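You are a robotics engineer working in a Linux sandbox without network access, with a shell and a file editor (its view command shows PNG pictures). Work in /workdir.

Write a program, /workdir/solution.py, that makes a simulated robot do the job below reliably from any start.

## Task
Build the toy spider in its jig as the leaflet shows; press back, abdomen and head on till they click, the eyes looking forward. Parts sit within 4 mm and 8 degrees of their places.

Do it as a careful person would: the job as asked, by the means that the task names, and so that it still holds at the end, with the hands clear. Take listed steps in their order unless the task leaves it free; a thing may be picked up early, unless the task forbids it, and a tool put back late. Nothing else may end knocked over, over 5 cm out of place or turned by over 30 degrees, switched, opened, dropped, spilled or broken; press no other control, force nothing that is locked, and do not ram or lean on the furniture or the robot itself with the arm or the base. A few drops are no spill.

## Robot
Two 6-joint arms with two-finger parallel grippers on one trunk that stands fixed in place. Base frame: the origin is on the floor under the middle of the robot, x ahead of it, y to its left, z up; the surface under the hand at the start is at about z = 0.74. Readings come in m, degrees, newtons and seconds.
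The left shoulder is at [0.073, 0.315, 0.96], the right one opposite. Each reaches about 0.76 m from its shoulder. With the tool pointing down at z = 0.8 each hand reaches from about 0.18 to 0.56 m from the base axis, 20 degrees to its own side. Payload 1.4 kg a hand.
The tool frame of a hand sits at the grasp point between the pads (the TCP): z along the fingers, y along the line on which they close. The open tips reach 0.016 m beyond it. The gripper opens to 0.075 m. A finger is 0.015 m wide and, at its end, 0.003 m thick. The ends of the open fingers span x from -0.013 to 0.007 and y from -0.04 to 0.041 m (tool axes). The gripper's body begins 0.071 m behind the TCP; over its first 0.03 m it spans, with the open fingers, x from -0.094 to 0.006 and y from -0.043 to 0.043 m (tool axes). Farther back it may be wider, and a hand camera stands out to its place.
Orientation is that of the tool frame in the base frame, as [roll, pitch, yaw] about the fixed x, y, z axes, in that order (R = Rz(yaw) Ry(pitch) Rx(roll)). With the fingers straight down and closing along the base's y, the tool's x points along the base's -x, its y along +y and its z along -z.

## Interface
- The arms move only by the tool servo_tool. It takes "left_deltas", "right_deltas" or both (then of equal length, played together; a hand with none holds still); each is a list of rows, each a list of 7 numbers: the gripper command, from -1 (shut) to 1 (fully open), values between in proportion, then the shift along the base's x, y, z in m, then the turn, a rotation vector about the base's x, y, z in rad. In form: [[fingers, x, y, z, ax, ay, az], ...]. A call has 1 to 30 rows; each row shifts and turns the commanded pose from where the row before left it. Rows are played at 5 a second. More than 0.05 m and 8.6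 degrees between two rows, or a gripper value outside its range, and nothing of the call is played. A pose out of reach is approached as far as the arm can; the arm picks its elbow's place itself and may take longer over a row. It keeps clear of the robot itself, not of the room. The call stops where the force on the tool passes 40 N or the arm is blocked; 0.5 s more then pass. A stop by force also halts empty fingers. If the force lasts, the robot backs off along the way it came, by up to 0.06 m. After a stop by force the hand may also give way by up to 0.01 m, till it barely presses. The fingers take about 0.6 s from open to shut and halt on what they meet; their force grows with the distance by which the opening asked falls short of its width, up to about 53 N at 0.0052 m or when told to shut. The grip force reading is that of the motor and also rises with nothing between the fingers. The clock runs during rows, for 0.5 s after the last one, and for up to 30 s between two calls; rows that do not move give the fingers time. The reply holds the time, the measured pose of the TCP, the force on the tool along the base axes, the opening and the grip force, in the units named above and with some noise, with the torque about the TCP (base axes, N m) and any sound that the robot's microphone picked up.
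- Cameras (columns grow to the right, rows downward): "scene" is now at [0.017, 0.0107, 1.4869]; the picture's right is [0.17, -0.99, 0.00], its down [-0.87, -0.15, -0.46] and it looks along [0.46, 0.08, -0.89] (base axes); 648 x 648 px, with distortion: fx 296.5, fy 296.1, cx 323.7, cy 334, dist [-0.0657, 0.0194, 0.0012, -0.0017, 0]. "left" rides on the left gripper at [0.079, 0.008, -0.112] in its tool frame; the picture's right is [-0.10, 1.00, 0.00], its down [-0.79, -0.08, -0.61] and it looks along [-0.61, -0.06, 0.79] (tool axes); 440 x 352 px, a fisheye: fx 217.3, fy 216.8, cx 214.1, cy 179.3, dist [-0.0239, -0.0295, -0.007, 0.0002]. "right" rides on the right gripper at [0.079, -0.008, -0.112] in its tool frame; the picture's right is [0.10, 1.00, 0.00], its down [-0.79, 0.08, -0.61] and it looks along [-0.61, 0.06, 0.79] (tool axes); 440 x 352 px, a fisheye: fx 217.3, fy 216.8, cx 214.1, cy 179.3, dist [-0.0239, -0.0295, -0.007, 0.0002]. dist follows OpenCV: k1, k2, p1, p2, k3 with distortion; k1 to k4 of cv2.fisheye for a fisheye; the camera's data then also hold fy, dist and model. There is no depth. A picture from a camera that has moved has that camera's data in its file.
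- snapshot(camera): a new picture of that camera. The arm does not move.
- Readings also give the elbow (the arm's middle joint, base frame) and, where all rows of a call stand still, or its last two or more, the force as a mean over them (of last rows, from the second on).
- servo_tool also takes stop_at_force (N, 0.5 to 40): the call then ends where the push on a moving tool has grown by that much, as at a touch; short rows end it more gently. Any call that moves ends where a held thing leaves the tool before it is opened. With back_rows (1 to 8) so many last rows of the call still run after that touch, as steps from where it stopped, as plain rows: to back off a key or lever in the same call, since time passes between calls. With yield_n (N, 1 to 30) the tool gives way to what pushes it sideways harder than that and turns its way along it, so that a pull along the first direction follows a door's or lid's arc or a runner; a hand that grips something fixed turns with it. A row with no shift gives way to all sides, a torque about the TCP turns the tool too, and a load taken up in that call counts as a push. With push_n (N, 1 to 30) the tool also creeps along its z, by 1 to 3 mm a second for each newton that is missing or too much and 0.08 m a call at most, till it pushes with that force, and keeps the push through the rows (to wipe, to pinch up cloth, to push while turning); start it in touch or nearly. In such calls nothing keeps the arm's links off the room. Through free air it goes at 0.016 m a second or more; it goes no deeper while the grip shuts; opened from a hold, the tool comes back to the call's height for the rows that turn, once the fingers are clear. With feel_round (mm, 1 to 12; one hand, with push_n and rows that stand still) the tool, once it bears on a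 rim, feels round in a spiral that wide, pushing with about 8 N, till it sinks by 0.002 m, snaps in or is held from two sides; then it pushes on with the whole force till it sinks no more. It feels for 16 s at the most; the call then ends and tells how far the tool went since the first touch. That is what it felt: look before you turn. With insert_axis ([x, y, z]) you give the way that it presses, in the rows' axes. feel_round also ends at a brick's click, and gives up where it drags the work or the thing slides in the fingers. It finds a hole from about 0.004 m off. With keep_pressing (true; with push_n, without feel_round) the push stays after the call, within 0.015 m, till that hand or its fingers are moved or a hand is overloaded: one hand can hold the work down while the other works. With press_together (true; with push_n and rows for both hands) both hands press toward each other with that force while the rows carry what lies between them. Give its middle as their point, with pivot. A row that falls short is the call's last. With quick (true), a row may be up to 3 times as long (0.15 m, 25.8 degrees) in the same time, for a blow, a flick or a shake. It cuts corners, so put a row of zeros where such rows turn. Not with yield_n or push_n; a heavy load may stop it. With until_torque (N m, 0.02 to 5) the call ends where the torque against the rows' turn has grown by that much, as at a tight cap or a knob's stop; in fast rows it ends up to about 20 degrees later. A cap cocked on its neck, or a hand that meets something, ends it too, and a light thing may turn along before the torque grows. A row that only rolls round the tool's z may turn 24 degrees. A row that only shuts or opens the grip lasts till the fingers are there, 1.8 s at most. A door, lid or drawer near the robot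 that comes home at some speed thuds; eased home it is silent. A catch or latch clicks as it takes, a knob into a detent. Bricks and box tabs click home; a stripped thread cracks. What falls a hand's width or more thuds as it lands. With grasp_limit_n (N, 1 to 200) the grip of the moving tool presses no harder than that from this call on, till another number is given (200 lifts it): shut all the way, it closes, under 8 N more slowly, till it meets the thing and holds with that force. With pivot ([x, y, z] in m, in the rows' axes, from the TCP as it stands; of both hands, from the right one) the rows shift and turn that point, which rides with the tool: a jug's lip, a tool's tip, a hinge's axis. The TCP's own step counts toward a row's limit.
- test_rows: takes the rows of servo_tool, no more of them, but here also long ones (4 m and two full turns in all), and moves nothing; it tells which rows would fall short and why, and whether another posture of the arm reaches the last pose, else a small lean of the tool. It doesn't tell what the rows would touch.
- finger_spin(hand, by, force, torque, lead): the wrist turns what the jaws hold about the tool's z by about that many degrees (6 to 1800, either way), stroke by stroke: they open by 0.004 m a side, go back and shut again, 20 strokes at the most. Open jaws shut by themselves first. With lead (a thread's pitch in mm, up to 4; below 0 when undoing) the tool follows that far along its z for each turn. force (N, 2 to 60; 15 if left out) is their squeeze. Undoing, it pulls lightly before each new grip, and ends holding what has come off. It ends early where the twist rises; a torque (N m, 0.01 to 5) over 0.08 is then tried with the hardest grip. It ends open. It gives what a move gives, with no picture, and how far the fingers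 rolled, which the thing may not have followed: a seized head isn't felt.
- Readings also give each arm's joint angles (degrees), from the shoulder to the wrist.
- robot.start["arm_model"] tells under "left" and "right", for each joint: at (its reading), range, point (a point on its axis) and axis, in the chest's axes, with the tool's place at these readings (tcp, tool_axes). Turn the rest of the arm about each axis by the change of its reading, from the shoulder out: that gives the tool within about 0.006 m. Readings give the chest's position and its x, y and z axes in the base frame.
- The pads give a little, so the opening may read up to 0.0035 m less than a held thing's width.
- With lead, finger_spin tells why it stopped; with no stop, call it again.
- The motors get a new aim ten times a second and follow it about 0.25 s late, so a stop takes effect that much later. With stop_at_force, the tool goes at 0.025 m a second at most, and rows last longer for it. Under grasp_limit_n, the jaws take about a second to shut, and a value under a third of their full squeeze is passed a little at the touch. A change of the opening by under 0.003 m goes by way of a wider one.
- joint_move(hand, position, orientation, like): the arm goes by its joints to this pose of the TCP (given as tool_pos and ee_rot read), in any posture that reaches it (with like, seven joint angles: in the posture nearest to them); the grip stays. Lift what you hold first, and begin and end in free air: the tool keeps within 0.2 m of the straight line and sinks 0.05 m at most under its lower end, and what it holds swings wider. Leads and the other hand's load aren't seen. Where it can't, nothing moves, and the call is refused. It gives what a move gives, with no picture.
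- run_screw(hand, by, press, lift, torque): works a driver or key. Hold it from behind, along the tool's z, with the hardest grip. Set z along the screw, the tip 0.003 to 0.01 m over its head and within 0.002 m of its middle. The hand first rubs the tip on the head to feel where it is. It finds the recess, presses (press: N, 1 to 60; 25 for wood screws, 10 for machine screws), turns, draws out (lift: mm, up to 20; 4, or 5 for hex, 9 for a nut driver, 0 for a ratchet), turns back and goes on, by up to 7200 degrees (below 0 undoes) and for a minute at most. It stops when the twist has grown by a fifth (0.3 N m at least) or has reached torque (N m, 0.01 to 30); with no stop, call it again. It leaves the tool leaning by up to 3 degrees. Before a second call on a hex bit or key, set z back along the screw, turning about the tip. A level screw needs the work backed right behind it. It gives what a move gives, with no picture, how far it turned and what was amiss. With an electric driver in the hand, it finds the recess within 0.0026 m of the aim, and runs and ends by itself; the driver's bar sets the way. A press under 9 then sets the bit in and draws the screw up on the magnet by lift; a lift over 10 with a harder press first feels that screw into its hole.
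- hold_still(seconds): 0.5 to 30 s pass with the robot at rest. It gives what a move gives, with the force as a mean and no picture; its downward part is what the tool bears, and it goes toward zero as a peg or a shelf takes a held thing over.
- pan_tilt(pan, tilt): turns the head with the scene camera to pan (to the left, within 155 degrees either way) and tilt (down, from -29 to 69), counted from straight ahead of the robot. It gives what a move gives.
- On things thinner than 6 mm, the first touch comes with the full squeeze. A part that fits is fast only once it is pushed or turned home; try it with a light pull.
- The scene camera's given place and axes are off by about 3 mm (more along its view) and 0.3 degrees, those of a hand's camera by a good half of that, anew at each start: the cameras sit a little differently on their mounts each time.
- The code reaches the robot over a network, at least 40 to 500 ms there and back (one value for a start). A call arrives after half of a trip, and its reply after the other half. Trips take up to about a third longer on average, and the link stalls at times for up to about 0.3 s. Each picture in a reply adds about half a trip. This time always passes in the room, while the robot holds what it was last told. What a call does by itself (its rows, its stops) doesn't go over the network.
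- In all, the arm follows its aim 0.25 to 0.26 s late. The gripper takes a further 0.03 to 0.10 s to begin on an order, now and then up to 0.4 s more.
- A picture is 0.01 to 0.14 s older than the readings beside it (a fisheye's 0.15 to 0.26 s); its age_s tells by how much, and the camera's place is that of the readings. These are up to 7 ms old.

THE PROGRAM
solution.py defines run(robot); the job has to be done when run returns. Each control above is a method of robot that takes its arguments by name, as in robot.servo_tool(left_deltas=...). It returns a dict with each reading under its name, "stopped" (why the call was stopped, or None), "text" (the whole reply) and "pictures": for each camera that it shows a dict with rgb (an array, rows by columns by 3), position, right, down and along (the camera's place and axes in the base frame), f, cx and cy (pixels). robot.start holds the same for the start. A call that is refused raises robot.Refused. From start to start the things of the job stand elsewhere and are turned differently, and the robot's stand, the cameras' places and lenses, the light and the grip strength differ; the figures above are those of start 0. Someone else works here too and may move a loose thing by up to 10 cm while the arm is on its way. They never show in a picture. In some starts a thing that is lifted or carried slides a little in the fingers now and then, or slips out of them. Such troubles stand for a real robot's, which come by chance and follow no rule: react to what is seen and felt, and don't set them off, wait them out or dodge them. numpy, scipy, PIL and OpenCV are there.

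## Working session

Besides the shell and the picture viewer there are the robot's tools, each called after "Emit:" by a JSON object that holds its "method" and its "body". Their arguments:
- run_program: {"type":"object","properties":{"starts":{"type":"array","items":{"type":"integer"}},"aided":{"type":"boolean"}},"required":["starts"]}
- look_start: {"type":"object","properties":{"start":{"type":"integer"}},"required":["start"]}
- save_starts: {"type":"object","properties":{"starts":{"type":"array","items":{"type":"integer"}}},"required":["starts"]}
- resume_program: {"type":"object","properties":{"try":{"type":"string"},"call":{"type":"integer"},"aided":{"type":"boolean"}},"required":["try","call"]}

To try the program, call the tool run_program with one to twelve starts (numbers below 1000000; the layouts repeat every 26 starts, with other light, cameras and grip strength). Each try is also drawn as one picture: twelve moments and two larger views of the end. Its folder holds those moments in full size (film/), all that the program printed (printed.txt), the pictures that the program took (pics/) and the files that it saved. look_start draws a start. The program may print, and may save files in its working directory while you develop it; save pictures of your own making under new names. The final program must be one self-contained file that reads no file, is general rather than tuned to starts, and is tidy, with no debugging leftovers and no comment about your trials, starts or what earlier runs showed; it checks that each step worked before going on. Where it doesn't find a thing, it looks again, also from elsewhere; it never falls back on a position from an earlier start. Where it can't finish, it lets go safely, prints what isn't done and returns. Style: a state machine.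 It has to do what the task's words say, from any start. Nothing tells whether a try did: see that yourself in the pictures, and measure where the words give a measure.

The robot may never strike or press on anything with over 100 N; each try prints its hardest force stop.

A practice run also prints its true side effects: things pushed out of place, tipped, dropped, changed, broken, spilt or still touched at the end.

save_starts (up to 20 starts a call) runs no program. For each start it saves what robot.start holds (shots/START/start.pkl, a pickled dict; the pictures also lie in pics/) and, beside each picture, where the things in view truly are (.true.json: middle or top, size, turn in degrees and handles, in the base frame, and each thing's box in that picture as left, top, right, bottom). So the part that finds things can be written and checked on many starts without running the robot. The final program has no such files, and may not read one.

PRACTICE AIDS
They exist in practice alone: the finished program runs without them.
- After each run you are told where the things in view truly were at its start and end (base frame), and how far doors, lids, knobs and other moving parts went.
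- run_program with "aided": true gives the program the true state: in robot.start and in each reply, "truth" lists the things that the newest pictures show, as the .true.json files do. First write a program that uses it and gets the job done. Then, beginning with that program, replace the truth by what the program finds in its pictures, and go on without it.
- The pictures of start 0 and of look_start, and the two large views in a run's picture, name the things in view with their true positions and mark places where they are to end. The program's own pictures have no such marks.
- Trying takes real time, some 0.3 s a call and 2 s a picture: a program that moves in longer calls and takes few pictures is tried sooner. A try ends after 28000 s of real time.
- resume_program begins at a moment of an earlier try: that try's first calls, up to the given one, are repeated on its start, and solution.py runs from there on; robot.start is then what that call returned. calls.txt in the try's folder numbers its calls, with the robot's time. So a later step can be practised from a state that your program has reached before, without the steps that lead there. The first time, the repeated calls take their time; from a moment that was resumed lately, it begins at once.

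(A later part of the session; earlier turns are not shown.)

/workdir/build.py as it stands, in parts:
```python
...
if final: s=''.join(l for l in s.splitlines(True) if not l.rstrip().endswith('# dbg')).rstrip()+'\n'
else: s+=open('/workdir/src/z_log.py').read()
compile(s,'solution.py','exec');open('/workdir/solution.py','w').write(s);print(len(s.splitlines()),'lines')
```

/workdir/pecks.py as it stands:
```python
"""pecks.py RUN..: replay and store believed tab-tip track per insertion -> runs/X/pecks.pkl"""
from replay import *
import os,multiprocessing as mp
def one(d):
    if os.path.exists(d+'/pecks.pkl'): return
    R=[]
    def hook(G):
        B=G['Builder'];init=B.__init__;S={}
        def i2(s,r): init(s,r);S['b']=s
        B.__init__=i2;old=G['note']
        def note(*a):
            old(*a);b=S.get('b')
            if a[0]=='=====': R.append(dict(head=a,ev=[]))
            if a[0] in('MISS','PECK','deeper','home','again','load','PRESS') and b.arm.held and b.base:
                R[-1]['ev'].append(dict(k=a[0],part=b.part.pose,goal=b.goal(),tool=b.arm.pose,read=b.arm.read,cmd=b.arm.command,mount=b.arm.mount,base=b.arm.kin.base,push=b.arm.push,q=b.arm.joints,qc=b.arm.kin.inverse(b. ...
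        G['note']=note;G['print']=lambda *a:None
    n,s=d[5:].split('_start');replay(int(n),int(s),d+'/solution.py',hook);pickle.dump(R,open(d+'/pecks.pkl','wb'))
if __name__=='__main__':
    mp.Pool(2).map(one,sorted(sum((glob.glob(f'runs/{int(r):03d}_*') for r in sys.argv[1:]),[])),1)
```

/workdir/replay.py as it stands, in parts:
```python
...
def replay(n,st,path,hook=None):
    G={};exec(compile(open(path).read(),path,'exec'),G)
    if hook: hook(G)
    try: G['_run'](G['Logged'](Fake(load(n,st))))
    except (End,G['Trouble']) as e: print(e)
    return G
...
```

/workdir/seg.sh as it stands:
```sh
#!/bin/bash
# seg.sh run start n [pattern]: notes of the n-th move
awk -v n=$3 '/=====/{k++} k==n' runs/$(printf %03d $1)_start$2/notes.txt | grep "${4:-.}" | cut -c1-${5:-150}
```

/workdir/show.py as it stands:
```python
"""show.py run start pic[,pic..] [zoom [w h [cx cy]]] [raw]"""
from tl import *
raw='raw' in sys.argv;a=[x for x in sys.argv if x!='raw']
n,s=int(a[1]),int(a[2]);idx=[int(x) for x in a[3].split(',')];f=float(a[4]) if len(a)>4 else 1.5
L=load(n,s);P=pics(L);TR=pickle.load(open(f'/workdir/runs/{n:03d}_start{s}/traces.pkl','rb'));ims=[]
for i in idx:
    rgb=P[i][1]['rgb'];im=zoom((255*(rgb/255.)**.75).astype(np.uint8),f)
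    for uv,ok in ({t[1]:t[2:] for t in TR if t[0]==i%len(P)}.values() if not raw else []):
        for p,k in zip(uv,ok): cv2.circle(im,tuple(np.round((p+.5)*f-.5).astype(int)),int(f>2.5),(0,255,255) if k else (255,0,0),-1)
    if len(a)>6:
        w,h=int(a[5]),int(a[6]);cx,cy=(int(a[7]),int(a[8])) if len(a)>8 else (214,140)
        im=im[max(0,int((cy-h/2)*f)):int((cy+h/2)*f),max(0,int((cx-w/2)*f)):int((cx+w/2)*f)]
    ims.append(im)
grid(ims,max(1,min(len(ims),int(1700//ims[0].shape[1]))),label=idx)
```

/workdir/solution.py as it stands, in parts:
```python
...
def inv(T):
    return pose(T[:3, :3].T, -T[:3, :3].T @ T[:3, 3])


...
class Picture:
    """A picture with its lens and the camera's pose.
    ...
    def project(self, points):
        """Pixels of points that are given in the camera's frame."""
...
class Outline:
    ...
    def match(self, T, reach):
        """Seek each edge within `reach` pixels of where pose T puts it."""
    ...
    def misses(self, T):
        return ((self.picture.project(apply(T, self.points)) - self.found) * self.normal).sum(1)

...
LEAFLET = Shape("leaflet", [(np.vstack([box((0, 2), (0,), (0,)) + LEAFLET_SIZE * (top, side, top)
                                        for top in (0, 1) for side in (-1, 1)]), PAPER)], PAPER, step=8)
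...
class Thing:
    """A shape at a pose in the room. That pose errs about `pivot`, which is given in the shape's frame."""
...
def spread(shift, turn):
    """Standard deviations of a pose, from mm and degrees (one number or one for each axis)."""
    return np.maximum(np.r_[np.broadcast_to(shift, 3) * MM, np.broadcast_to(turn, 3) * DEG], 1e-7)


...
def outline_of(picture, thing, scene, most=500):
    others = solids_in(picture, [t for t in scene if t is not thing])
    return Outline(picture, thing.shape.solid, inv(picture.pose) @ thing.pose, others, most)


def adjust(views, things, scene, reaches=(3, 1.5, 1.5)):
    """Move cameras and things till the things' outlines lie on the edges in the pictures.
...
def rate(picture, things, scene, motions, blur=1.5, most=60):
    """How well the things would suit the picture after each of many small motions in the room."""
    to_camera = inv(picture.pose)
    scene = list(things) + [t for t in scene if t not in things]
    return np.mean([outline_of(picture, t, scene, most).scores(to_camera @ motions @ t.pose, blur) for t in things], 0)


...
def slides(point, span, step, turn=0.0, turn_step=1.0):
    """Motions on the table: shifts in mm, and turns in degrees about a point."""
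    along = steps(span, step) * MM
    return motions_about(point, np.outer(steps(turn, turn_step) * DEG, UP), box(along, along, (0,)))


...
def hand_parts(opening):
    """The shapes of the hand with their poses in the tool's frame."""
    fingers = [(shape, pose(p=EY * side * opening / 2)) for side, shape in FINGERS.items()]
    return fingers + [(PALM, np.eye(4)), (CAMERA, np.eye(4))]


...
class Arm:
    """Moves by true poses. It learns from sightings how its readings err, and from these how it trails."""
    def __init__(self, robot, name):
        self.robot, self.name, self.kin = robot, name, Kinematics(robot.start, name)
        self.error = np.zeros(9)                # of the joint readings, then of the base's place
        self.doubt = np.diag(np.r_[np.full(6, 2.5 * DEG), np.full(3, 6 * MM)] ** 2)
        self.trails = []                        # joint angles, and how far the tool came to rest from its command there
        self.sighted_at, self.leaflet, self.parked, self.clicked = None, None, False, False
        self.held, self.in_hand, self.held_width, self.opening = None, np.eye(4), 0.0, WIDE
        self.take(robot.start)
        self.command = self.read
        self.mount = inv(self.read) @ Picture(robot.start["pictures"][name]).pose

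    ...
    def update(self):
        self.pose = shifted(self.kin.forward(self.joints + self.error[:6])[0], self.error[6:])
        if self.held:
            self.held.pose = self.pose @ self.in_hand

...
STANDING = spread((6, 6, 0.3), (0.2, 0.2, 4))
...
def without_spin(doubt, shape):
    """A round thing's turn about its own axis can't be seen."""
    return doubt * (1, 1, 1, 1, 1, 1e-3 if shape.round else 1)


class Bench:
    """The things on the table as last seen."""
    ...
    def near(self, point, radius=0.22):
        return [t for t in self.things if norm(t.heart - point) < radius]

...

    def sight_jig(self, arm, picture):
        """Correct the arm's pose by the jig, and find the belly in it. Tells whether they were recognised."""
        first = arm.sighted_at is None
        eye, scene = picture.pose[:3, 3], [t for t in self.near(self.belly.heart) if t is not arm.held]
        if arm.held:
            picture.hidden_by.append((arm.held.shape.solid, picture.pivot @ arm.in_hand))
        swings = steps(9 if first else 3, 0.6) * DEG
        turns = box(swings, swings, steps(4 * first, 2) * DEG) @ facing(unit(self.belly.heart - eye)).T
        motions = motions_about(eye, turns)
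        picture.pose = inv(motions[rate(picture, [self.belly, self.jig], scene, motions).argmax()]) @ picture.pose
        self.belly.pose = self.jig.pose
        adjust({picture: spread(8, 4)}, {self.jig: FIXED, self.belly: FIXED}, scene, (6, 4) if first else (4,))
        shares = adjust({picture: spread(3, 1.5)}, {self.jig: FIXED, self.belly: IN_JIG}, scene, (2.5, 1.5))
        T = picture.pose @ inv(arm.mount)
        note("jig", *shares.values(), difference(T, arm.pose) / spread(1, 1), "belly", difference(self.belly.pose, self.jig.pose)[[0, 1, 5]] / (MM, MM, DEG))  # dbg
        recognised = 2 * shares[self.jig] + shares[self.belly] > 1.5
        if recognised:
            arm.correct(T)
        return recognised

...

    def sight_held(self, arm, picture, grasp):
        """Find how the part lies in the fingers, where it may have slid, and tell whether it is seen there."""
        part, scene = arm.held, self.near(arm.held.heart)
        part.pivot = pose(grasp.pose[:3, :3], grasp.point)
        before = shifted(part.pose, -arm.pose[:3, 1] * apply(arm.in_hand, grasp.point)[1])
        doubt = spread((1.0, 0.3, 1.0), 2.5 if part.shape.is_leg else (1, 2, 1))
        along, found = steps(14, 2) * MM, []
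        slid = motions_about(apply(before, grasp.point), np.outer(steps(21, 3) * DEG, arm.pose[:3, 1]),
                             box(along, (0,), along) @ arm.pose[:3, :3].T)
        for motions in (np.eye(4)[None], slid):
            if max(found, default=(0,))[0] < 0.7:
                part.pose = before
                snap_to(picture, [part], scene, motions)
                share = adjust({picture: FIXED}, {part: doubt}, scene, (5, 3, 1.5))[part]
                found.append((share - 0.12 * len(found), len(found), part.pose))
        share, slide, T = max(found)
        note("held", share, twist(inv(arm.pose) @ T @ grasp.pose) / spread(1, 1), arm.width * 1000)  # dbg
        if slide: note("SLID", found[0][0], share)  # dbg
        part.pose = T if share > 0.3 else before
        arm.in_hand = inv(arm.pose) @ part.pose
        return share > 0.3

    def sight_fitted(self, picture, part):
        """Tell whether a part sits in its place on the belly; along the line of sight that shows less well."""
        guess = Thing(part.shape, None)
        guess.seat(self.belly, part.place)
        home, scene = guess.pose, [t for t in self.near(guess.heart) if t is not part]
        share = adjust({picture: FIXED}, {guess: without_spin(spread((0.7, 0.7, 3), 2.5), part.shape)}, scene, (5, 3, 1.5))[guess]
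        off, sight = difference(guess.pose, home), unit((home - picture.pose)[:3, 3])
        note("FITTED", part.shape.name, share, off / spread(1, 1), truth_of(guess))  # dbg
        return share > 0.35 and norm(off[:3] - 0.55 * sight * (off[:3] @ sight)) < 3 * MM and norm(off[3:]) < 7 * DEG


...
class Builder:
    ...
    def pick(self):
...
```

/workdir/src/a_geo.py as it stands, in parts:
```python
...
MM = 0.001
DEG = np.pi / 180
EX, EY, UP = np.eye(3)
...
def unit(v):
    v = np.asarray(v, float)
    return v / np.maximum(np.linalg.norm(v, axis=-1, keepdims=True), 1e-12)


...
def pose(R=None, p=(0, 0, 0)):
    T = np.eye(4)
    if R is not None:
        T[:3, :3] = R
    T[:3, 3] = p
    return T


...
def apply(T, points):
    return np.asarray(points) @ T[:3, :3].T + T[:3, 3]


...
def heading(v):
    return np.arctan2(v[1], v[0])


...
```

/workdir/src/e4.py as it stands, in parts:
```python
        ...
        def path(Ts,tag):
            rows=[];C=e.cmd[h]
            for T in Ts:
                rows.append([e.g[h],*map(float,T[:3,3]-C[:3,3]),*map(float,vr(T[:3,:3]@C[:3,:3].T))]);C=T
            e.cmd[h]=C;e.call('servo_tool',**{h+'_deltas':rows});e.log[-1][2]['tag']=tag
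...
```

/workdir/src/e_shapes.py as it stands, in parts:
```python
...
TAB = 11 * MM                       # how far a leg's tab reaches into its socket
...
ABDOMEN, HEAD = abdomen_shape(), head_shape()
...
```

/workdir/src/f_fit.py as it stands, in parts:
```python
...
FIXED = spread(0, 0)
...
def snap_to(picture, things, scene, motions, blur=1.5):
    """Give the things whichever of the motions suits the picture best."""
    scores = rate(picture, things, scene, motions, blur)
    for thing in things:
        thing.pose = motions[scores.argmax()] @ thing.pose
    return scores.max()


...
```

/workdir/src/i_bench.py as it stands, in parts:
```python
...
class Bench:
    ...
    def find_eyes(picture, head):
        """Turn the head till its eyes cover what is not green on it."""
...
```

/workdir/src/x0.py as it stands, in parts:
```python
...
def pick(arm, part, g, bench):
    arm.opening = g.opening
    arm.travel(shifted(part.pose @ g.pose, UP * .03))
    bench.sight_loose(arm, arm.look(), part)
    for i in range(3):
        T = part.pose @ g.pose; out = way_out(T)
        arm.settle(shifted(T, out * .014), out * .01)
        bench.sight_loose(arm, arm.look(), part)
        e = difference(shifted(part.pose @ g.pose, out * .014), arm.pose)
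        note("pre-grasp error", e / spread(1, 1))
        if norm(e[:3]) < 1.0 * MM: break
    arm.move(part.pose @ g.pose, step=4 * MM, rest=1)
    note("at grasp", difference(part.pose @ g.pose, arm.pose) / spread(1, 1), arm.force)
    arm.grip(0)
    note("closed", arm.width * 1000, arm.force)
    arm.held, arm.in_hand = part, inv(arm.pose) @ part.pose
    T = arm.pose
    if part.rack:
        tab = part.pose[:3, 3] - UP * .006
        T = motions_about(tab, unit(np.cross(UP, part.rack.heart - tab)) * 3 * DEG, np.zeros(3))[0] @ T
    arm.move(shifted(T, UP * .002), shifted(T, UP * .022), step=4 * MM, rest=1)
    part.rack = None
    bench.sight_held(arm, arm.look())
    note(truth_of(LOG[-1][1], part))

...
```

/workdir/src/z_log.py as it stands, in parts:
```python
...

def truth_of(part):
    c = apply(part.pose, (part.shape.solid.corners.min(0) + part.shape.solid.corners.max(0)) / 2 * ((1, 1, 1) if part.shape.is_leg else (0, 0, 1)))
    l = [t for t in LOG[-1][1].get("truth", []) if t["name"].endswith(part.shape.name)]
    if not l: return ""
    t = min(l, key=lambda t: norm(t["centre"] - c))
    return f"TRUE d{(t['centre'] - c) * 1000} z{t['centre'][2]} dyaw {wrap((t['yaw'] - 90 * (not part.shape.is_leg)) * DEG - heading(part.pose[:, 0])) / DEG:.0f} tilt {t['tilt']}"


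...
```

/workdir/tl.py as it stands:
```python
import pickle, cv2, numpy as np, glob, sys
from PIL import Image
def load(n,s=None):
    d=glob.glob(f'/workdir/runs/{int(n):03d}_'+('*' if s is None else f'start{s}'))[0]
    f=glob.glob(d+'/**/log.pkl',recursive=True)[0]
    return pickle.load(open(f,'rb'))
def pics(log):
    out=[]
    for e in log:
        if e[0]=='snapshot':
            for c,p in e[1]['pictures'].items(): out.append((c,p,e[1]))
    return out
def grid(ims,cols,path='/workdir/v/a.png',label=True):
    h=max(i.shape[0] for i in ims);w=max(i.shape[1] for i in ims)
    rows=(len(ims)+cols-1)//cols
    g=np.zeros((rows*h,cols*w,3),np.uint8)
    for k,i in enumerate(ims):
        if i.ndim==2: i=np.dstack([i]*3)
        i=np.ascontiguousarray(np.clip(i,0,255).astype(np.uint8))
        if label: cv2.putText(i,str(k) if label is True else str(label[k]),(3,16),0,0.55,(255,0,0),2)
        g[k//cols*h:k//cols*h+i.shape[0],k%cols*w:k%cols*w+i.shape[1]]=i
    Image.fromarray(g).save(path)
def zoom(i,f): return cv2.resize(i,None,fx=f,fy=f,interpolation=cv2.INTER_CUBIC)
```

```bash
cd /workdir && cat > t6.py <<'EOF'
from dev import *
np.set_printoptions(precision=1,suppress=True,linewidth=200)
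def tracks(runs):
  for d in sorted(sum((glob.glob(f'runs/{int(r):03d}_*') for r in runs),[])):
    for n,m in enumerate(pickle.load(open(d+'/pecks.pkl','rb'))):
        if 'leg' not in m['head'][1] or not any(e['k']=='PECK' for e in m['ev']): continue
        for e in m['ev']:
            out=unit((e['goal']-e['tool']@e['mount'])[:3,3]*(1,1,0));F=np.array([out,np.cross(UP,out),UP]);e['F']=F
            e['tip']=F@(apply(e['part'],-UP*TAB)-e['goal'][:3,3])/MM
            e['rad']=heading(F@(e['goal'][:3,3]-e['base']))/DEG
        yield d[5:].replace('_start','/')+f'#{n+1}',m
if __name__=='__main__':
  import collections;G=collections.defaultdict(list)
  for name,m in tracks(sys.argv[1:]):
    ev=m['ev'];k={14:'r',12:'F',6:'S'}[round(m['head'][-2])];lean=m['head'][-1];P=[i for i,e in enumerate(ev) if e['k']=='PECK']
    if len(P)==1:
        i=P[0];G[k,int(lean)//10*10].append(np.r_[ev[i-1]['tip'][:2],ev[i]['tip'][:2],ev[i+1]['tip'][:2],ev[-1]['tip'][:2]])
    else:
        print(name,m['head'][1],m['head'][2],k,round(lean),'radial dir',round(ev[0]['rad']))
        for i in P[:9]:
            l=next(e for e in ev[i:] if e['k']=='load');print('   ',ev[i]['tries'],ev[i-1]['tip'],'->',ev[i]['tip'],f"{ev[i]['push']:.1f}N seen",l['tip'])
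  for k in sorted(G): print(k,len(G[k]),'hover,peck,home,seen',np.mean(G[k],0),'sd',np.std(G[k],0))
EOF
python3 t6.py 14 15
```

```text
014/11#6 long leg right S 37 radial dir -18
    0 [-0.3 -0.6  2.8] -> [ 0.8  1.6 -2.5] 9.6N seen [-0.7 -2.4 -1.5]
    1 [0.1 0.5 4.1] -> [ 0.1  2.1 -2.5] 10.2N seen [-0.4 -0.8 -1.5]
    2 [ 1.5 -0.2  4.4] -> [ 5.7 -0.3 -0.7] 6.1N seen [ 6.5 -1.5 -0.1]
    3 [-1.2 -0.   4.8] -> [-1.   1.3 -5.1] 5.6N seen [-2.1 -0.7 -5.4]
014/11#8 long leg left S 37 radial dir 17
    0 [ 0.6 -0.1  3.1] -> [ 5.1  0.8 -1.1] 5.1N seen [ 4.7  0.8 -0.6]
    1 [ 0.6 -0.5  4.1] -> [ 4.6  0.6 -2.3] 6.4N seen [ 4.9  2.5 -0.6]
    2 [2.1 0.2 4.2] -> [ 5.1 -0.8 -2.3] 6.8N seen [ 4.2  1.3 -1.4]
    3 [-0.2  0.7  3. ] -> [ 1.9  0.5 -2.2] 4.2N seen [ 3.4  2.5 -1.7]
    4 [ 2.  -0.7  3.7] -> [ 4.3 -0.  -2.6] 6.0N seen [ 4.   2.  -1.6]
    5 [ 5.7 -0.   4.3] -> [ 5.7 -1.3 -2. ] 8.0N seen [ 5.4 -0.5 -0.9]
    6 [-1.5  0.2  3.6] -> [ 1.3  0.1 -2.2] 4.1N seen [ 3.4  1.4 -1.4]
    7 [0.9 1.2 3.2] -> [ 3.9  1.5 -2.2] 6.9N seen [ 4.   2.1 -1.5]
    8 [ 2.2 -1.   4.5] -> [ 3.8 -0.7 -2.4] 4.4N seen [ 3.8  0.4 -2.1]
014/12#4 short leg right r 51 radial dir 45
    0 [0.1 0.2 4.5] -> [ 3.   0.7 -1.1] 5.2N seen [ 1.   1.5 -0.1]
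    1 [0.3 0.1 3.6] -> [ 2.5 -0.9 -1.2] 5.8N seen [ 1.   0.1 -0.1]
    2 [1.2 0.4 4.8] -> [ 1.4 -0.5 -1.7] 6.4N seen [-1.3  0.7 -1.3]
    3 [-2.  -0.6  4. ] -> [-1.4 -0.2 -5.9] 0.6N seen [  1.1  -0.3 -10.2]
014/14#9 long leg left r 60 radial dir 6
    0 [-0.2  0.6  3.8] -> [ 1.7 -1.1 -2.2] 7.3N seen [-0.5  0.4 -0.1]
    1 [-0.4  0.4  3.9] -> [ 2.9 -0.2 -0.5] 7.2N seen [2.7 0.9 0.9]
    2 [ 1.2 -0.4  3.8] -> [ 4.1 -2.  -1.1] 9.1N seen [2.7 0.7 1. ]
    3 [-1.9  0.6  3.7] -> [ 0.9 -1.7 -1.3] 10.3N seen [-0.6  1.   0.7]
    4 [-0.4  0.1  4.3] -> [ 1.7 -1.8 -0.6] 8.3N seen [1.9 0.3 0.7]
    5 [3.6 0.2 6.1] -> [10.6  2.2  4.9] 6.9N seen [11.6  2.4  6.2]
    6 [-4.7  0.3  4. ] -> [-3.6  0.1 -5.7] 3.3N seen [ -1.9  -0.4 -10. ]
014/5#4 short leg right r 51 radial dir 44
    0 [ 0.2 -0.6  3.6] -> [ 1.1  0.2 -2.7] 5.4N seen [-1.7  1.1 -1.1]
    1 [0.4 0.3 4.2] -> [ 1.6  0.3 -1.4] 5.7N seen [ 1.8  0.9 -0.6]
    2 [ 1.7 -0.2  3.6] -> [ 2.  -0.9 -1.6] 5.9N seen [ 1.6 -0.  -0.4]
    3 [-0.9 -0.2  4.5] -> [-1.5 -0.4 -4.3] 1.8N seen [ 1.4 -0.6 -9. ]
014/5#6 long leg right S 37 radial dir -2
    0 [ 0.  -0.6  4.8] -> [ 0.3 -0.3 -3.3] 7.6N seen [-0.6 -1.  -2.8]
    1 [-0.2 -0.6  4.6] -> [ 3.7 -0.6 -2.2] 4.0N seen [ 5.9  0.7 -1.4]
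    2 [ 1.6 -0.5  4.5] -> [ 4.  -1.1 -2.2] 4.4N seen [ 6.7  0.3 -1. ]
    3 [-1.8 -0.2  4.8] -> [-1.1  0.  -3.7] 6.5N seen [-1.5 -0.7 -3.4]
    1 [ 0.2 -0.3  5. ] -> [ 2.3 -0.5 -1.6] 3.9N seen [ 4.4 -0.5 -1.3]
    2 [ 0.8 -0.2  4.5] -> [ 3.5 -1.1 -1.7] 4.7N seen [ 3.7 -1.2 -1.5]
    3 [-2.  -0.4  4. ] -> [ 1.7 -0.2 -1.7] 4.9N seen [3.8 0.7 1.1]
    4 [-0.4 -0.2  4. ] -> [-0.3 -1.4 -5.5] 1.7N seen [  0.7  -0.8 -10. ]
014/6#6 long leg right S 52 radial dir 12
    0 [ 0.2 -0.8  3.9] -> [ 0.3 -3.  -2.8] 7.2N seen [-0.7 -0.2 -2. ]
    1 [-0.   0.2  3. ] -> [-0.1 -0.4 -6.4] 2.4N seen [ 0.2 -0.4 -9.8]
014/7#7 long leg right S 41 radial dir 6
    0 [-0.1  0.5  3.4] -> [ 0.5 -0.5 -2.2] 6.1N seen [ 0.9  1.2 -0.6]
    1 [-0.5  0.1  4.2] -> [-0.3 -0.6 -6.5] 1.8N seen [-0.1  0.1 -9.8]
014/9#6 long leg right S 38 radial dir -6
    0 [ 0.3 -0.1  4.4] -> [ 1.3 -1.  -3.2] 7.1N seen [ 0.  -0.4 -1.7]
    1 [-0.3 -0.3  4.2] -> [-0.9 -1.8 -6.8] 2.0N seen [-0.  -0.  -9.3]
015/20#6 long leg right S 38 radial dir 1
    0 [-0.1 -0.4  4.2] -> [ 1.  -1.  -1.5] 9.6N seen [-0.  -0.3 -0.6]
    1 [-0.6  0.1  3.1] -> [-1.  -1.5 -2.8] 9.7N seen [-0.6 -0.1 -1. ]
    2 [1.1 0.1 4.9] -> [ 5.5  0.5 -1.4] 5.6N seen [ 5.3 -0.2 -0.5]
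    3 [-1.7  0.7  4.9] -> [ 1.   0.3 -1.7] 4.4N seen [ 3.6  0.2 -1.1]
    4 [-0.2 -0.   5.2] -> [ 2.9  0.5 -1.9] 4.3N seen [ 4.3  1.2 -1.3]
    5 [ 3.  -0.2  3.3] -> [ 4.6 -0.6 -2. ] 6.9N seen [ 4.6  0.1 -1. ]
    6 [-2.7 -0.4  3.6] -> [-3.2 -0.4 -6.8] 1.6N seen [-1.2  1.2 -6.3]
015/22#9 long leg left F 15 radial dir 10
    0 [ 0.  -0.5  4.3] -> [ 1.   0.4 -2.2] 9.5N seen [ 1.3  0.7 -0.7]
    1 [-0.4 -0.2  3.3] -> [ 0.5 -1.5 -6.7] 1.7N seen [  0.4  -1.6 -11.2]
015/24#6 long leg right S 39 radial dir -7
    0 [-0.3 -0.5  3.7] -> [ 5.  -0.4 -1.1] 4.8N seen [ 5.3 -1.2 -0.6]
    1 [ 0.3 -0.5  3.6] -> [ 4.  -0.8 -1. ] 5.0N seen [ 4.1 -0.8 -0.7]
    2 [ 0.9 -0.   3.7] -> [ 5.5 -0.2 -1.3] 5.5N seen [ 5.2 -0.6 -1.2]
    3 [-1.3 -0.4  4. ] -> [-2.2 -2.  -4.8] 7.4N seen [-1.  -1.7 -2.2]
    4 [ 0.  -0.1  3.2] -> [ 0.3 -2.9 -3.3] 7.7N seen [ 0.  -2.2 -1.9]
    5 [ 3.1 -0.6  4.5] -> [ 6.2 -0.6 -1.4] 6.4N seen [ 6.5 -1.9 -1. ]
    6 [-3.6 -0.2  4. ] -> [-2.1 -0.4 -5.3] 2.2N seen [-0.7 -0.7 -8.5]
015/24#8 long leg right r 60 radial dir 3
    0 [-0.   0.6  3.5] -> [ 3.2  1.8 -1.3] 6.6N seen [ 0.7 -0.8  0.3]
    1 [0.7 0.2 4.8] -> [ 4.2  1.9 -0.3] 5.2N seen [3.5 0.7 0.8]
    2 [ 1.6 -0.2  3.7] -> [ 5.   1.4 -0.6] 5.7N seen [ 1.3 -0.5  0.9]
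    3 [-1.3  0.3  3.5] -> [ 0.9  1.5 -0.9] 6.5N seen [-1.4 -0.3  0.3]
    4 [ 0.1 -0.1  3.3] -> [ 2.8  0.6 -0.4] 5.9N seen [ 2.7 -0.4  0.5]
    5 [3.3 0.1 5.9] -> [7.7 3.3 4.6] 10.2N seen [6.4 1.6 6.2]
015/3#8 long leg right r 51 radial dir -1
    0 [0.2 0.6 3.7] -> [ 2.7  1.9 -2.8] 7.5N seen [ 0.4 -0.4 -0.2]
    1 [-0.1 -0.4  3.3] -> [ 1.5  1.5 -1.9] 8.1N seen [ 0.7 -0.3 -0.4]
    2 [1.4 0.3 4. ] -> [ 3.7  2.7 -2. ] 9.8N seen [ 1.9 -0.2  0.3]
    3 [-1.6 -0.8  3.9] -> [-1.5  0.3 -5.6] 1.9N seen [  0.4   0.4 -10. ]
('F', 10) 2 hover,peck,home,seen [-0.1  0.1 -0.1  1.5 -0.1  1.7 -0.3  0.7] sd [0.3 0.3 0.2 0.8 0.1 0.7 0.1 1.2]
('F', 20) 1 hover,peck,home,seen [ 1.7  0.2  0.1 -0.4  1.7 -2.1 -0.5 -0.7] sd [0. 0. 0. 0. 0. 0. 0. 0.]
('S', 30) 1 hover,peck,home,seen [ 0.2  0.5  0.3 -0.   1.   0.2 -1.  -0.4] sd [0. 0. 0. 0. 0. 0. 0. 0.]
('S', 40) 2 hover,peck,home,seen [-0.2 -0.1  0.4 -0.3  0.6  0.3  0.3 -0.7] sd [0.3 0.1 0.4 0.2 0.  0.2 0.2 0.6]
('r', 10) 23 hover,peck,home,seen [ 0.1 -0.2  0.1  0.   0.3  0.1  0.7  0.4] sd [0.5 0.4 0.4 0.4 0.3 0.4 0.4 0.3]
('r', 20) 42 hover,peck,home,seen [-0.1  0.   0.3  0.   0.3 -0.   0.7 -0. ] sd [0.4 0.4 0.5 0.4 0.5 0.5 0.3 0.5]
('r', 30) 37 hover,peck,home,seen [ 0.1  0.1  0.2  0.1  0.6 -0.1  0.8  0. ] sd [0.4 0.4 0.4 0.5 0.7 0.7 0.4 0.6]
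('r', 40) 18 hover,peck,home,seen [ 0.1  0.   0.4  0.1  0.7 -0.   0.7 -0.2] sd [0.4 0.3 0.4 0.5 0.5 0.6 0.5 0.6]
('r', 50) 5 hover,peck,home,seen [-0.1  0.1 -0.2  0.3  0.4  0.4  1.  -0.1] sd [0.2 0.5 0.4 0.5 0.3 0.9 0.5 0.5]
```

```bash
cd /workdir
./seg.sh 15 19 10 "" 170 | grep -v "settle\|STATE" | head -24; python3 show.py 15 19 70,72,73 1.25
```

```text
c209 p69 ===== abdomen right True 14 50.00 30.00
c211 p70 loose 0.15 abdomen [-0.   0.   0.2 -0.   0.   0. ] part [ 7.2  8.8  0.   0.   0.  -0. ] TRUE d[ -7.2 -10.8   0. ] z0.764 dyaw -57 tilt 0
c211 p70 TROUBLE the abdomen is not seen where it was
c221 p73 hunt [(0.84, 0.49, 165), (0.77, 0.41, 171), (0.67, 0.37, 5), (0.66, 0.32, 158), (0.64, 0.3, 173)]
c227 p75 hunt []
c234 p77 hunt []
c241 p79 hunt []
c247 p81 hunt []
c254 p83 hunt []
c260 p85 hunt []
c267 p87 hunt []
c274 p89 hunt []
c281 p91 hunt []
c287 p93 hunt []
c294 p95 hunt []
c300 p97 hunt []
c302 p98 cpu 28.31
```

View /workdir/v/a.png

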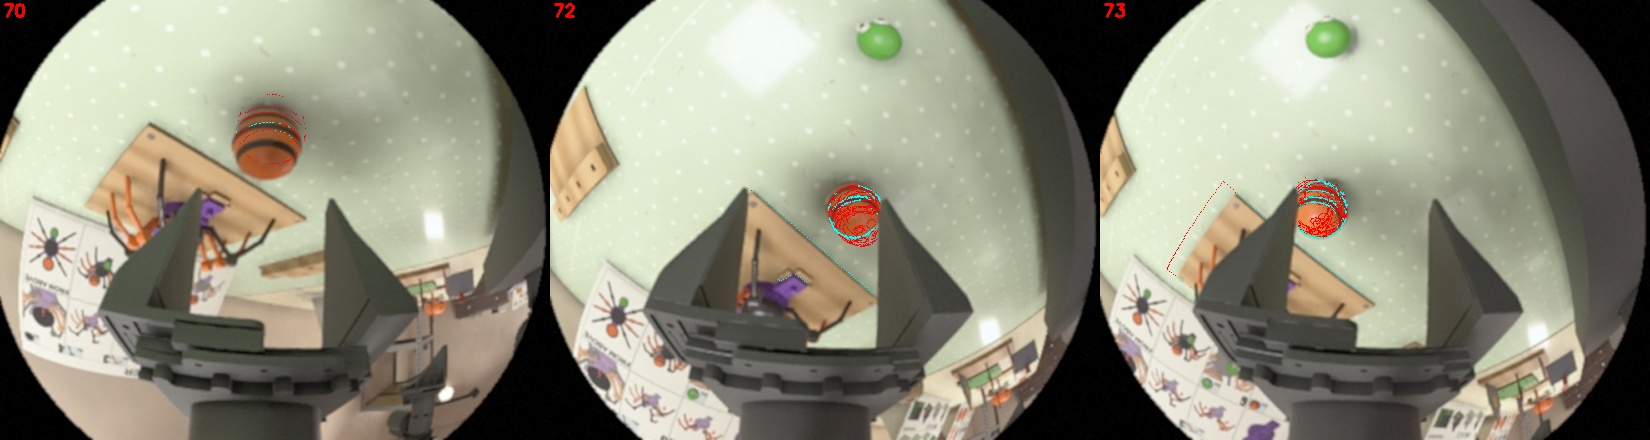

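```bash
cd /workdir && cat > grab.py <<'EOF'
"""grab.py RUN..: replay runs and store the inputs of every sighting -> runs/X/sights.pkl"""
from replay import *
import os,multiprocessing as mp
def one(d):
    if os.path.exists(d+'/sights.pkl'): return
    R=[]
    def hook(G):
        B=G['Bench'];G['print']=lambda *a:None
        def wrap(name):
            old=getattr(B,name)
            def f(b,*a):
                P=a[0] if name=='hunt' else [x for x in a if isinstance(x,G['Picture'])]
                arm=[x for x in a if isinstance(x,G['Arm'])];th=[x for x in a if isinstance(x,G['Thing'])];I=lambda t:b.things.index(t) if t in b.things else None
                r=dict(k=name,pics=[(p.number,p.pose,p.pivot,[T for _,T in p.hidden_by]) for p in P],things=[(t.shape.name,t.pose,t.pivot,I(t.base),t.place) for t in b.things],leaflet=b.leaflet.pose,
                  thing=I(th[0]) if th else None,rest=[tuple(x) if isinstance(x,tuple) else x for x in a if isinstance(x,(tuple,np.ndarray))],truth=G['LOG'][-1][1].get('truth'))
                if arm: r['arm']={k:(I(v) if k=='held' else v.copy() if isinstance(v,np.ndarray) else v) for k,v in vars(arm[0]).items() if k in('name','error','doubt','sighted_at','held','in_hand','mount','pose','joints','width','read')}
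                R.append(r);r['result']=old(b,*a);return r['result']
            setattr(B,name,f)
        for n in('sight','sight_loose','sight_held','sight_jig','sight_fitted','hunt'):
            if hasattr(B,n): wrap(n)
    n,s=d[5:].split('_start');replay(int(n),int(s),d+'/solution.py',hook);pickle.dump(R,open(d+'/sights.pkl','wb'))
if __name__=='__main__':
    mp.Pool(2).map(one,sorted(sum((glob.glob(f'runs/{int(r):03d}_*') for r in sys.argv[1:]),[])),1)
EOF
cat > sights.py <<'EOF'
"""rebuild the stored sightings with the present source"""
from dev import *
import dev,types
np.set_printoptions(precision=1,suppress=True,linewidth=200)
SH={s.name:s for s in vars(dev).values() if isinstance(s,Shape)}
N=[];TR={}
dev.note=lambda *a:N.append(a)
exec(open('src/z_log.py').read().split('def truth_of')[1].split('\n\n\n')[0].join(['def truth_of','']).replace('LOG[-1][1].get("truth", [])','(TR["t"] or [])'));dev.truth_of=truth_of
def say(a): return ' '.join(f'{x:.2f}' if isinstance(x,(float,np.floating)) else str(x) for x in a)
def cases(run,start,pick=lambda r:True):
    d=f'runs/{run:03d}_start{start}';L=load(run,start);P=pics(L)
    for r in pickle.load(open(d+'/sights.pkl','rb')):
        r['p']=r['pics'][-1][0];i=r['thing'] if r['thing'] is not None else r.get('arm',{}).get('held');r['name']=r['things'][i][0] if i is not None else ''
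        if not pick(r): continue
        b=Bench();b.missing=[]
        for n,T,pv,_,pl in r['things']: t=Thing(SH[n],T);t.pivot=pv;t.place=pl;b.things.append(t)
        for t,x in zip(b.things,r['things']): t.base=None if x[3] is None else b.things[x[3]]
        b.belly,b.jig=b.things[:2];b.leaflet=Thing(LEAFLET,r['leaflet']);arm=None;ps=[]
        if 'arm' in r:
            arm=Arm(types.SimpleNamespace(start=L[0][1]),r['arm']['name']);vars(arm).update({k:v.copy() if isinstance(v,np.ndarray) else v for k,v in r['arm'].items()});arm.held=None if arm.held is None else b.things[arm.held]
        for num,T,pv,hb in r['pics']:
            p=Picture(P[num][1]);p.pose,p.pivot=T,pv;p.hidden_by=[(s.solid,X) for (s,_),X in zip(hand_parts(0)[:3],hb)];ps.append(p)
        TR['t']=r['truth'];del N[:]
        yield r,b,arm,ps,None if i is None else b.things[i]
def runs(*rs):
    return [(int(d[5:8]),int(d.split('start')[1])) for r in rs for d in sorted(glob.glob(f'runs/{int(r):03d}_*'))]
def overlay(p,things,scene=(),f=4,around=None,w=100):
    im=zoom((255*(p.rgb/255.)**.75).astype(np.uint8),f)
    for t in things:
        o=outline_of(p,t,list(scene));T=inv(p.pose)@t.pose;o.match(T,1.5);ok=(np.abs(o.misses(T))<1)&(o.weight>.2)
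        for q,k in zip(p.project(apply(T,o.points)),ok): cv2.circle(im,tuple(np.round((q+.5)*f-.5).astype(int)),1,(0,255,255) if k else (255,0,0),-1)
    if around is not None:
        u,v=p.project(apply(inv(p.pose),around));im=im[max(0,int((v-w/2)*f)):int((v+w/2)*f),max(0,int((u-w/2)*f)):int((u+w/2)*f)]
    return im
EOF
time OMP_NUM_THREADS=1 OPENBLAS_NUM_THREADS=1 python3 grab.py 14 15; cat > t7.py <<'EOF'
from sights import *
for r,b,arm,ps,t in cases(15,19,lambda r:r['p']==70):
    p=ps[0];h=t.heart;ims=[overlay(p,[],around=h),overlay(p,[t],b.things,around=h)]
    M=slides(t.heart,16,1.6);s=rate(p,[t],b.near(h),M).reshape(21,21);print((s[::2,::2]*100).round().astype(int))
    print(adjust({p:spread(1,.3)},{t:without_spin(STANDING,t.shape)},b.near(h),(5,3,1.5)).values(),truth_of(t));ims.append(overlay(p,[t],b.things,around=h))
    grid(ims,3)
EOF
python3 t7.py
```

```text
[[ 0  1  1  1  1  2  2  1  1  1  1]
 [ 1  1  1  1  1  2  2  2  1  0  1]
 [ 2  2  2  2  2  2  2  2  1  1  1]
 [ 1  1  2  3  4  5  3  2  1  3  3]
 [ 1  2  2  4  6  8  7  5  4  4  3]
 [ 2  4  5  4  6  6  7  7  7  5  5]
 [ 2  2  2  3  3  2  3 10 12 10  7]
 [ 2  1  2  4  4  5  7 14 19 15  8]
 [ 1  2  4  5  6  7 11 14 16 14  9]
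 [ 1  4  5  3  6 10 10 12 11  8  8]
 [ 3  4  3  4  6  6  7  8  7  8 11]]
dict_values([np.float64(0.12903225806451613)]) TRUE d[ 0.1 -0.3 -0. ] z0.764 dyaw -57 tilt 0
real	3m26.578s
user	6m42.947s
sys	0m1.969s
```

View /workdir/v/a.png

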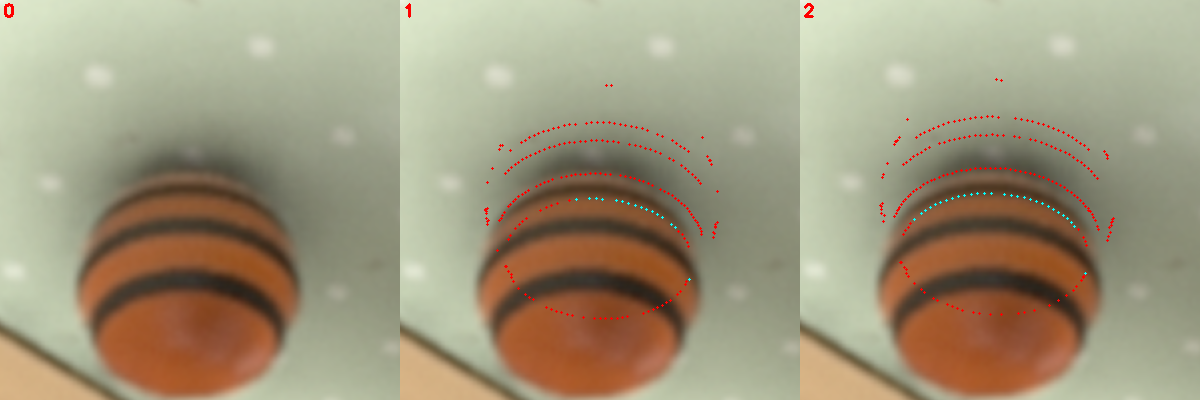

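```bash
cd /workdir && cat > t8.py <<'EOF'
from sights import *
rows=[]
for run,st in runs(14,15):
  last=None
  for r,b,arm,ps,t in cases(run,st,lambda r:r['k'] in('sight','sight_loose') and r['name'] in('abdomen','head','back')):
    if last and last[0]==r['name'] and r['p']-last[1]<2: continue
    last=r['name'],r['p'];p=ps[0];h=t.heart;scene=b.near(h)
    snap_to(p,[t],scene,slides(h,36,2));
    if t.shape is HEAD: b.find_eyes(p,t)
    t.pivot=pose(t.pose[:3,:3].T,t.shape.heart)
    s1=adjust({p:spread(1,.3)},{t:without_spin(STANDING,t.shape)},scene,(5,3,1.5))[t];d1=(t.heart-h)/MM
    s2=adjust({p:FIXED},{t:without_spin(spread(10,(3,3,4)),t.shape)},scene,(3,1.5,1.5))[t];d2=(t.heart-h)/MM
    out=unit((h-arm.kin.base)*(1,1,0));F=np.array([out,np.cross(UP,out),UP])
    rows.append((arm.joints[1]/DEG,f"{run}/{st} p{r['p']} {arm.name[0]} {r['name'][:2]} q{(arm.joints[1:]/DEG).round().astype(int)} {s1:.2f} {(F@d1)[:2].round()} {s2:.2f} {(F@d2).round()} tilt {(F@np.cross(UP,t.pose[:3,2]))[:2]/DEG}"))
for _,l in sorted(rows)[:16]+sorted(rows)[16::4]: print(l)
EOF
python3 t8.py
```

```text
15/22 p83 r he q[-10 150  29  79 -46] 0.87 [7. 8.] 0.91 [6. 7. 2.] tilt [-1.1 -1. ]
15/22 p76 r ab q[ -4 148   8  76 -25] 0.89 [13.  5.] 0.89 [11.  4.  2.] tilt [-0.1  0.8]
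15/3 p76 r ab q[ -2 142  10  81 -17] 0.97 [-5. -0.] 0.96 [-5.  0. -1.] tilt [-0.3  0.4]
14/15 p82 r he q[  1 136  37  83 -70] 0.98 [3. 3.] 0.98 [ 3.  4. -1.] tilt [ 2.8 -0.2]
14/15 p80 r he q[  2 135  39 102  87] 0.84 [-6.  2.] 0.87 [-6.  1. -1.] tilt [-0.1 -3.9]
14/2 p70 r ab q[  3 139  11  76 -23] 0.94 [2. 0.] 0.93 [2. 0. 0.] tilt [-0.2  0.3]
14/8 p70 r ab q[  4 140  -9  88  -7] 0.94 [-3.  0.] 0.93 [-3.  0. -0.] tilt [-0.2  0.4]
14/16 p69 l ba q[  5 133  28  78 -32] 0.97 [ 5. -4.] 0.97 [ 5. -4.  1.] tilt [ 0.3 -0. ]
15/22 p78 r ab q[  9 149  -7  77 -23] 0.85 [-1. -1.] 0.85 [-1. -1. -0.] tilt [-0.1  0.5]
15/24 p115 r he q[ 10 127  34 109  67] 0.85 [-6.  2.] 0.93 [-4. -2. -7.] tilt [-5.2 -1.1]
15/19 p70 r ab q[ 10 130   7  84   1] 0.79 [22.  0.] 0.88 [18. -0.  5.] tilt [-1.3 -1.8]
14/6 p77 r ab q[ 13 127   8  91   0] 0.92 [0. 1.] 0.92 [ 1.  1. -1.] tilt [-0.2  0. ]
14/11 p111 r ba q[ 13 123   8  89  -5] 0.97 [1. 2.] 0.97 [ 1.  2. -0.] tilt [0.4 0.4]
14/16 p63 l ba q[ 14 122  27  89   0] 0.97 [6. 1.] 0.97 [ 7.  1. -0.] tilt [-0.1 -0.1]
14/13 p83 l he q[ 18 118  43  92 -75] 0.93 [12. -9.] 0.96 [ 12. -10.  -1.] tilt [-3.4 -3.7]
15/24 p109 l ab q[ 18 124  -3  89   2] 0.92 [-1.  0.] 0.93 [-1.  0. -0.] tilt [-0.1  0.2]
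14/6 p70 l ba q[ 20 112  26  88 -10] 0.97 [ 7. -1.] 0.97 [ 8. -1. -1.] tilt [-0.2 -0.1]
15/22 p70 r ba q[ 21 113  26  87  -7] 0.97 [ 9. -3.] 0.97 [ 9. -3.  1.] tilt [-0.1 -0.1]
14/13 p85 l he q[ 27 121  31  91 -77] 0.76 [-1. -0.] 0.92 [-0. -3. -3.] tilt [-4.8  1.3]
14/14 p89 l ab q[  31  115   39   49 -104] 0.84 [-0. -1.] 0.84 [-0. -1. -0.] tilt [ 0.1 -0.4]
14/12 p85 l he q[  35  107   40   79 -101] 0.89 [-1. -0.] 0.94 [-1. -1. -1.] tilt [-2.9 -0.3]
14/16 p76 r ab q[39 91  9 88  3] 0.94 [ 3. -5.] 0.94 [ 3. -5. -1.] tilt [-0.  -0.1]
14/9 p73 l ab q[42 80 26 90  5] 0.94 [ 5. -1.] 0.95 [ 5. -1.  1.] tilt [-0.1  0.1]
14/7 p71 l ba q[47 88 47 91 -9] 0.91 [-1. -1.] 0.96 [-1. -0.  1.] tilt [-2.2 -1.7]
14/9 p80 r he q[  53   59   74   76 -102] 0.97 [-1.  1.] 0.96 [-1.  1. -1.] tilt [1.2 0.3]
14/5 p92 l ab q[56 57 31 88  3] 0.92 [6. 3.] 0.91 [6. 3. 0.] tilt [ 0.  -0.4]
14/6 p85 l he q[ 58  48  64 104  62] 0.98 [-6. -1.] 0.97 [-5.  1. -2.] tilt [ 1.  -1.5]
15/17 p80 r he q[60 56 17 94  6] 0.81 [ 1. -4.] 0.87 [ 2. -4. -0.] tilt [2.1 0.2]
14/7 p87 l he q[ 60  62  29  87 -11] 0.96 [ 1. -1.] 0.96 [ 1. -1. -0.] tilt [ 0.1 -1. ]
14/7 p78 l ab q[64 44 32 94 -2] 0.93 [1. 4.] 0.94 [ 1.  4. -0.] tilt [-0.1  0.7]
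14/6 p66 r ba q[ 69  43  20  72 -16] 0.97 [1. 1.] 0.97 [1. 0. 0.] tilt [-0.4  0.6]
```

```bash
cd /workdir && for n in 11 12 13 14 15 16 17 18 19; do ./seg.sh 15 17 $n "" 175; done | grep -v "STATE\|miss \| jig \| load " | sed 's/approached as far as the arm can//' | head -64; python3 show.py 15 17 77,78,79,80,81,82 1.25
```

```text
c227 p75 ===== head right False 32 34.00 54.00
c229 p76 eyes 50.00 0.11
c229 p76 loose 0.74 head [-0.1 -0.1  2.3 -0.  -0.  -0.1] part [ 1.  -1.9  0.   0.   0.  60.6] TRUE d[ 2.  -0.1 -0.6] z0.756 dyaw 25 tilt 0
c229 p76 ===== head right False 52 34.00 54.00
c231 p77 eyes -10.00 0.13
c231 p77 loose 0.78 head [ 0.  -0.1  0.8 -0.  -0.  -0.1] part [ 0.5 -1.4  0.   0.   0.   4.6] TRUE d[ 1.5  1.3 -0.6] z0.756 dyaw 21 tilt 0
c232 p77 settle [ 0.6 -1.1  0.2  0.3  0.1  0.3] 1.20
c233 p78 eyes 155.00 0.06
c233 p78 loose 0.88 head [ 0.1  0.1 -0.1  0.1 -0.   0.1] part [  0.1   0.9   0.    0.    0.  144.2] TRUE d[ 1.4  0.5 -0.6] z0.756 dyaw -124 tilt 0
c233 p78 MISS 0.67
c235 p78 TEXT None right hand out of reach, : row 18 (row 18: joint 4, 6 at its end (1 is at the shoulder); short by 0.004 m and 2.0 degrees)
c235 p78 at grasp [-97.5 -18.3 125.7  73.9   4.3  50.5] -1.60
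c236 p78 closed 0.00 -1.13
c236 p78 TROUBLE the fingers missed the head
c238 p78 ===== head right True 33 34.00 57.00
c239 p78 TEXT None right hand out of reach, : row 1 (row 1: joint 4, 6 at its end (1 is at the shoulder); short by 0.013 m and 1.0 degrees)
c239 p78 TROUBLE the right arm was held up on its way
c241 p78 TEXT None right hand out of reach, : row 4 (row 4: joint 4, 6 at its end (1 is at the shoulder); short by 0.007 m and 0.0 degrees)
c241 p78 ===== head right True 33 34.00 57.00
c242 p78 TEXT None right hand out of reach, : row 1 (row 1: joint 4, 6 at its end (1 is at the shoulder); short by 0.012 m and 0.0 degrees)
c242 p78 TROUBLE the right arm was held up on its way
c244 p78 TEXT None right hand out of reach, : row 3 (row 3: joint 4, 6 at its end (1 is at the shoulder); short by 0.007 m and 0.0 degrees)
c244 p78 ===== head right True 33 34.00 57.00
c247 p79 eyes -80.00 0.08
c247 p79 loose 0.87 head [ 0.  -0.  -1.3  0.   0.   0.1] part [ -5.    3.9   0.   -0.   -0.  -91. ] TRUE d[ 4.4 -1.4 -0.6] z0.756 dyaw -34 tilt 0
c247 p79 ===== head right False 54 34.00 45.00
c249 p80 eyes 50.00 0.08
c249 p80 loose 0.80 head [-0.1  0.   0.5  0.1 -0.   0. ] part [ 2.  -3.2  0.   0.   0.  42.6] TRUE d[ 2.4  1.8 -0.6] z0.756 dyaw -77 tilt 0
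c249 p80 ===== head right False 41 34.00 45.00
c251 p81 eyes 0.00 0.07
c251 p81 loose 0.82 head [-0.1  0.   0.7  0.1  0.   0.1] part [  0.4   3.3   0.    0.    0.  -11.2] TRUE d[ 2.  -1.5 -0.6] z0.756 dyaw -66 tilt 0
c252 p81 settle [ 7.1 -2.7 -2.7 -1.3  1.1  0.3] 1.30
c253 p82 eyes 5.00 0.08
c253 p82 loose 0.89 head [ 0.1 -0.  -1.4  0.1 -0.   0.1] part [-1.  -2.5  0.   0.   0.  -6.5] TRUE d[ 3.   1.  -0.6] z0.756 dyaw -59 tilt 0
c254 p82 settle [-0.4 -0.4 -0.5  0.3  0.2 -0. ] 1.20
c255 p83 eyes 5.00 0.09
c255 p83 loose 0.90 head [ 0.  -0.  -0.4  0.1 -0.   0.1] part [-0.   0.5  0.   0.   0.  -6.4] TRUE d[ 3.   0.6 -0.6] z0.756 dyaw -53 tilt 0
c255 p83 MISS 0.47
c256 p83 at grasp [-0.5  0.9 -0.2 -0.5 -0.3 -0.4] 0.50
c257 p83 closed 32.80 -0.24
c259 p84 held 0.83 [-2.4  0.3 -2.1  1.3  1.9 -0.1] 32.80
c259 p84 lifted TRUE d[-2.2 -3.7 -1.3] z0.777 dyaw -53 tilt 1
c261 p85 held 0.78 [-2.1  0.3 -2.7  1.1  1.9  0.5] 32.80
c262 p85 settle [ 6.2 -1.4 -3.1 -0.9 -1.2  0.4] 2.30
c263 p85 down 761.01 2.06
c264 p85 down 758.24 2.41
c265 p85 down 756.63 2.50
c266 p85 down 756.35 6.10
c270 p85 ===== head left True 15 34.00 20.00
c272 p86 eyes -50.00 0.53
c272 p86 loose 0.95 head [-0.   0.1  2.6  0.  -0.   0. ] part [  2.    2.7   0.   -0.    0.  -52.3] TRUE d[ 6.  -1.6 -0.6] z0.756 dyaw 0 tilt 0
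c272 p86 ===== head left True 7 34.00 15.00
c274 p87 eyes 0.00 0.57
c274 p87 loose 0.98 head [0.  0.  0.8 0.1 0.  0. ] part [-0.3 -0.8  0.   0.   0.  -0.5] TRUE d[ 6.3 -0.8 -0.6] z0.756 dyaw 1 tilt 0
c275 p87 settle [-1.1  0.   0.4 -0.2 -0.  -0.2] 0.50
c276 p88 eyes 0.00 0.50
c276 p88 loose 0.89 head [ 0.  -0.   0.1  0.7 -0.1 -0. ] part [ 1.2 -1.4  0.   0.   0.   0.7] TRUE d[ 5.1  0.6 -0.6] z0.756 dyaw 0 tilt 0
c277 p88 settle [-0.5  0.2 -1.1  0.2  0.1  0.2] 2.00
c277 p88 MISS 0.75
c278 p88 at grasp [ 0.1  0.2  0.4  0.1 -0.2  0.1] 1.00
c279 p88 closed 32.80 0.68
c281 p89 held 0.95 [-0.5  0.1 -0.8  1.  -0.5  0.3] 32.80
c281 p89 lifted TRUE d[ 5.7  0.9 -1. ] z0.775 dyaw 1 tilt 0
c283 p90 held 0.88 [ 0.3  0.1 -1.2  0.1  1.7  0.3] 32.80
```

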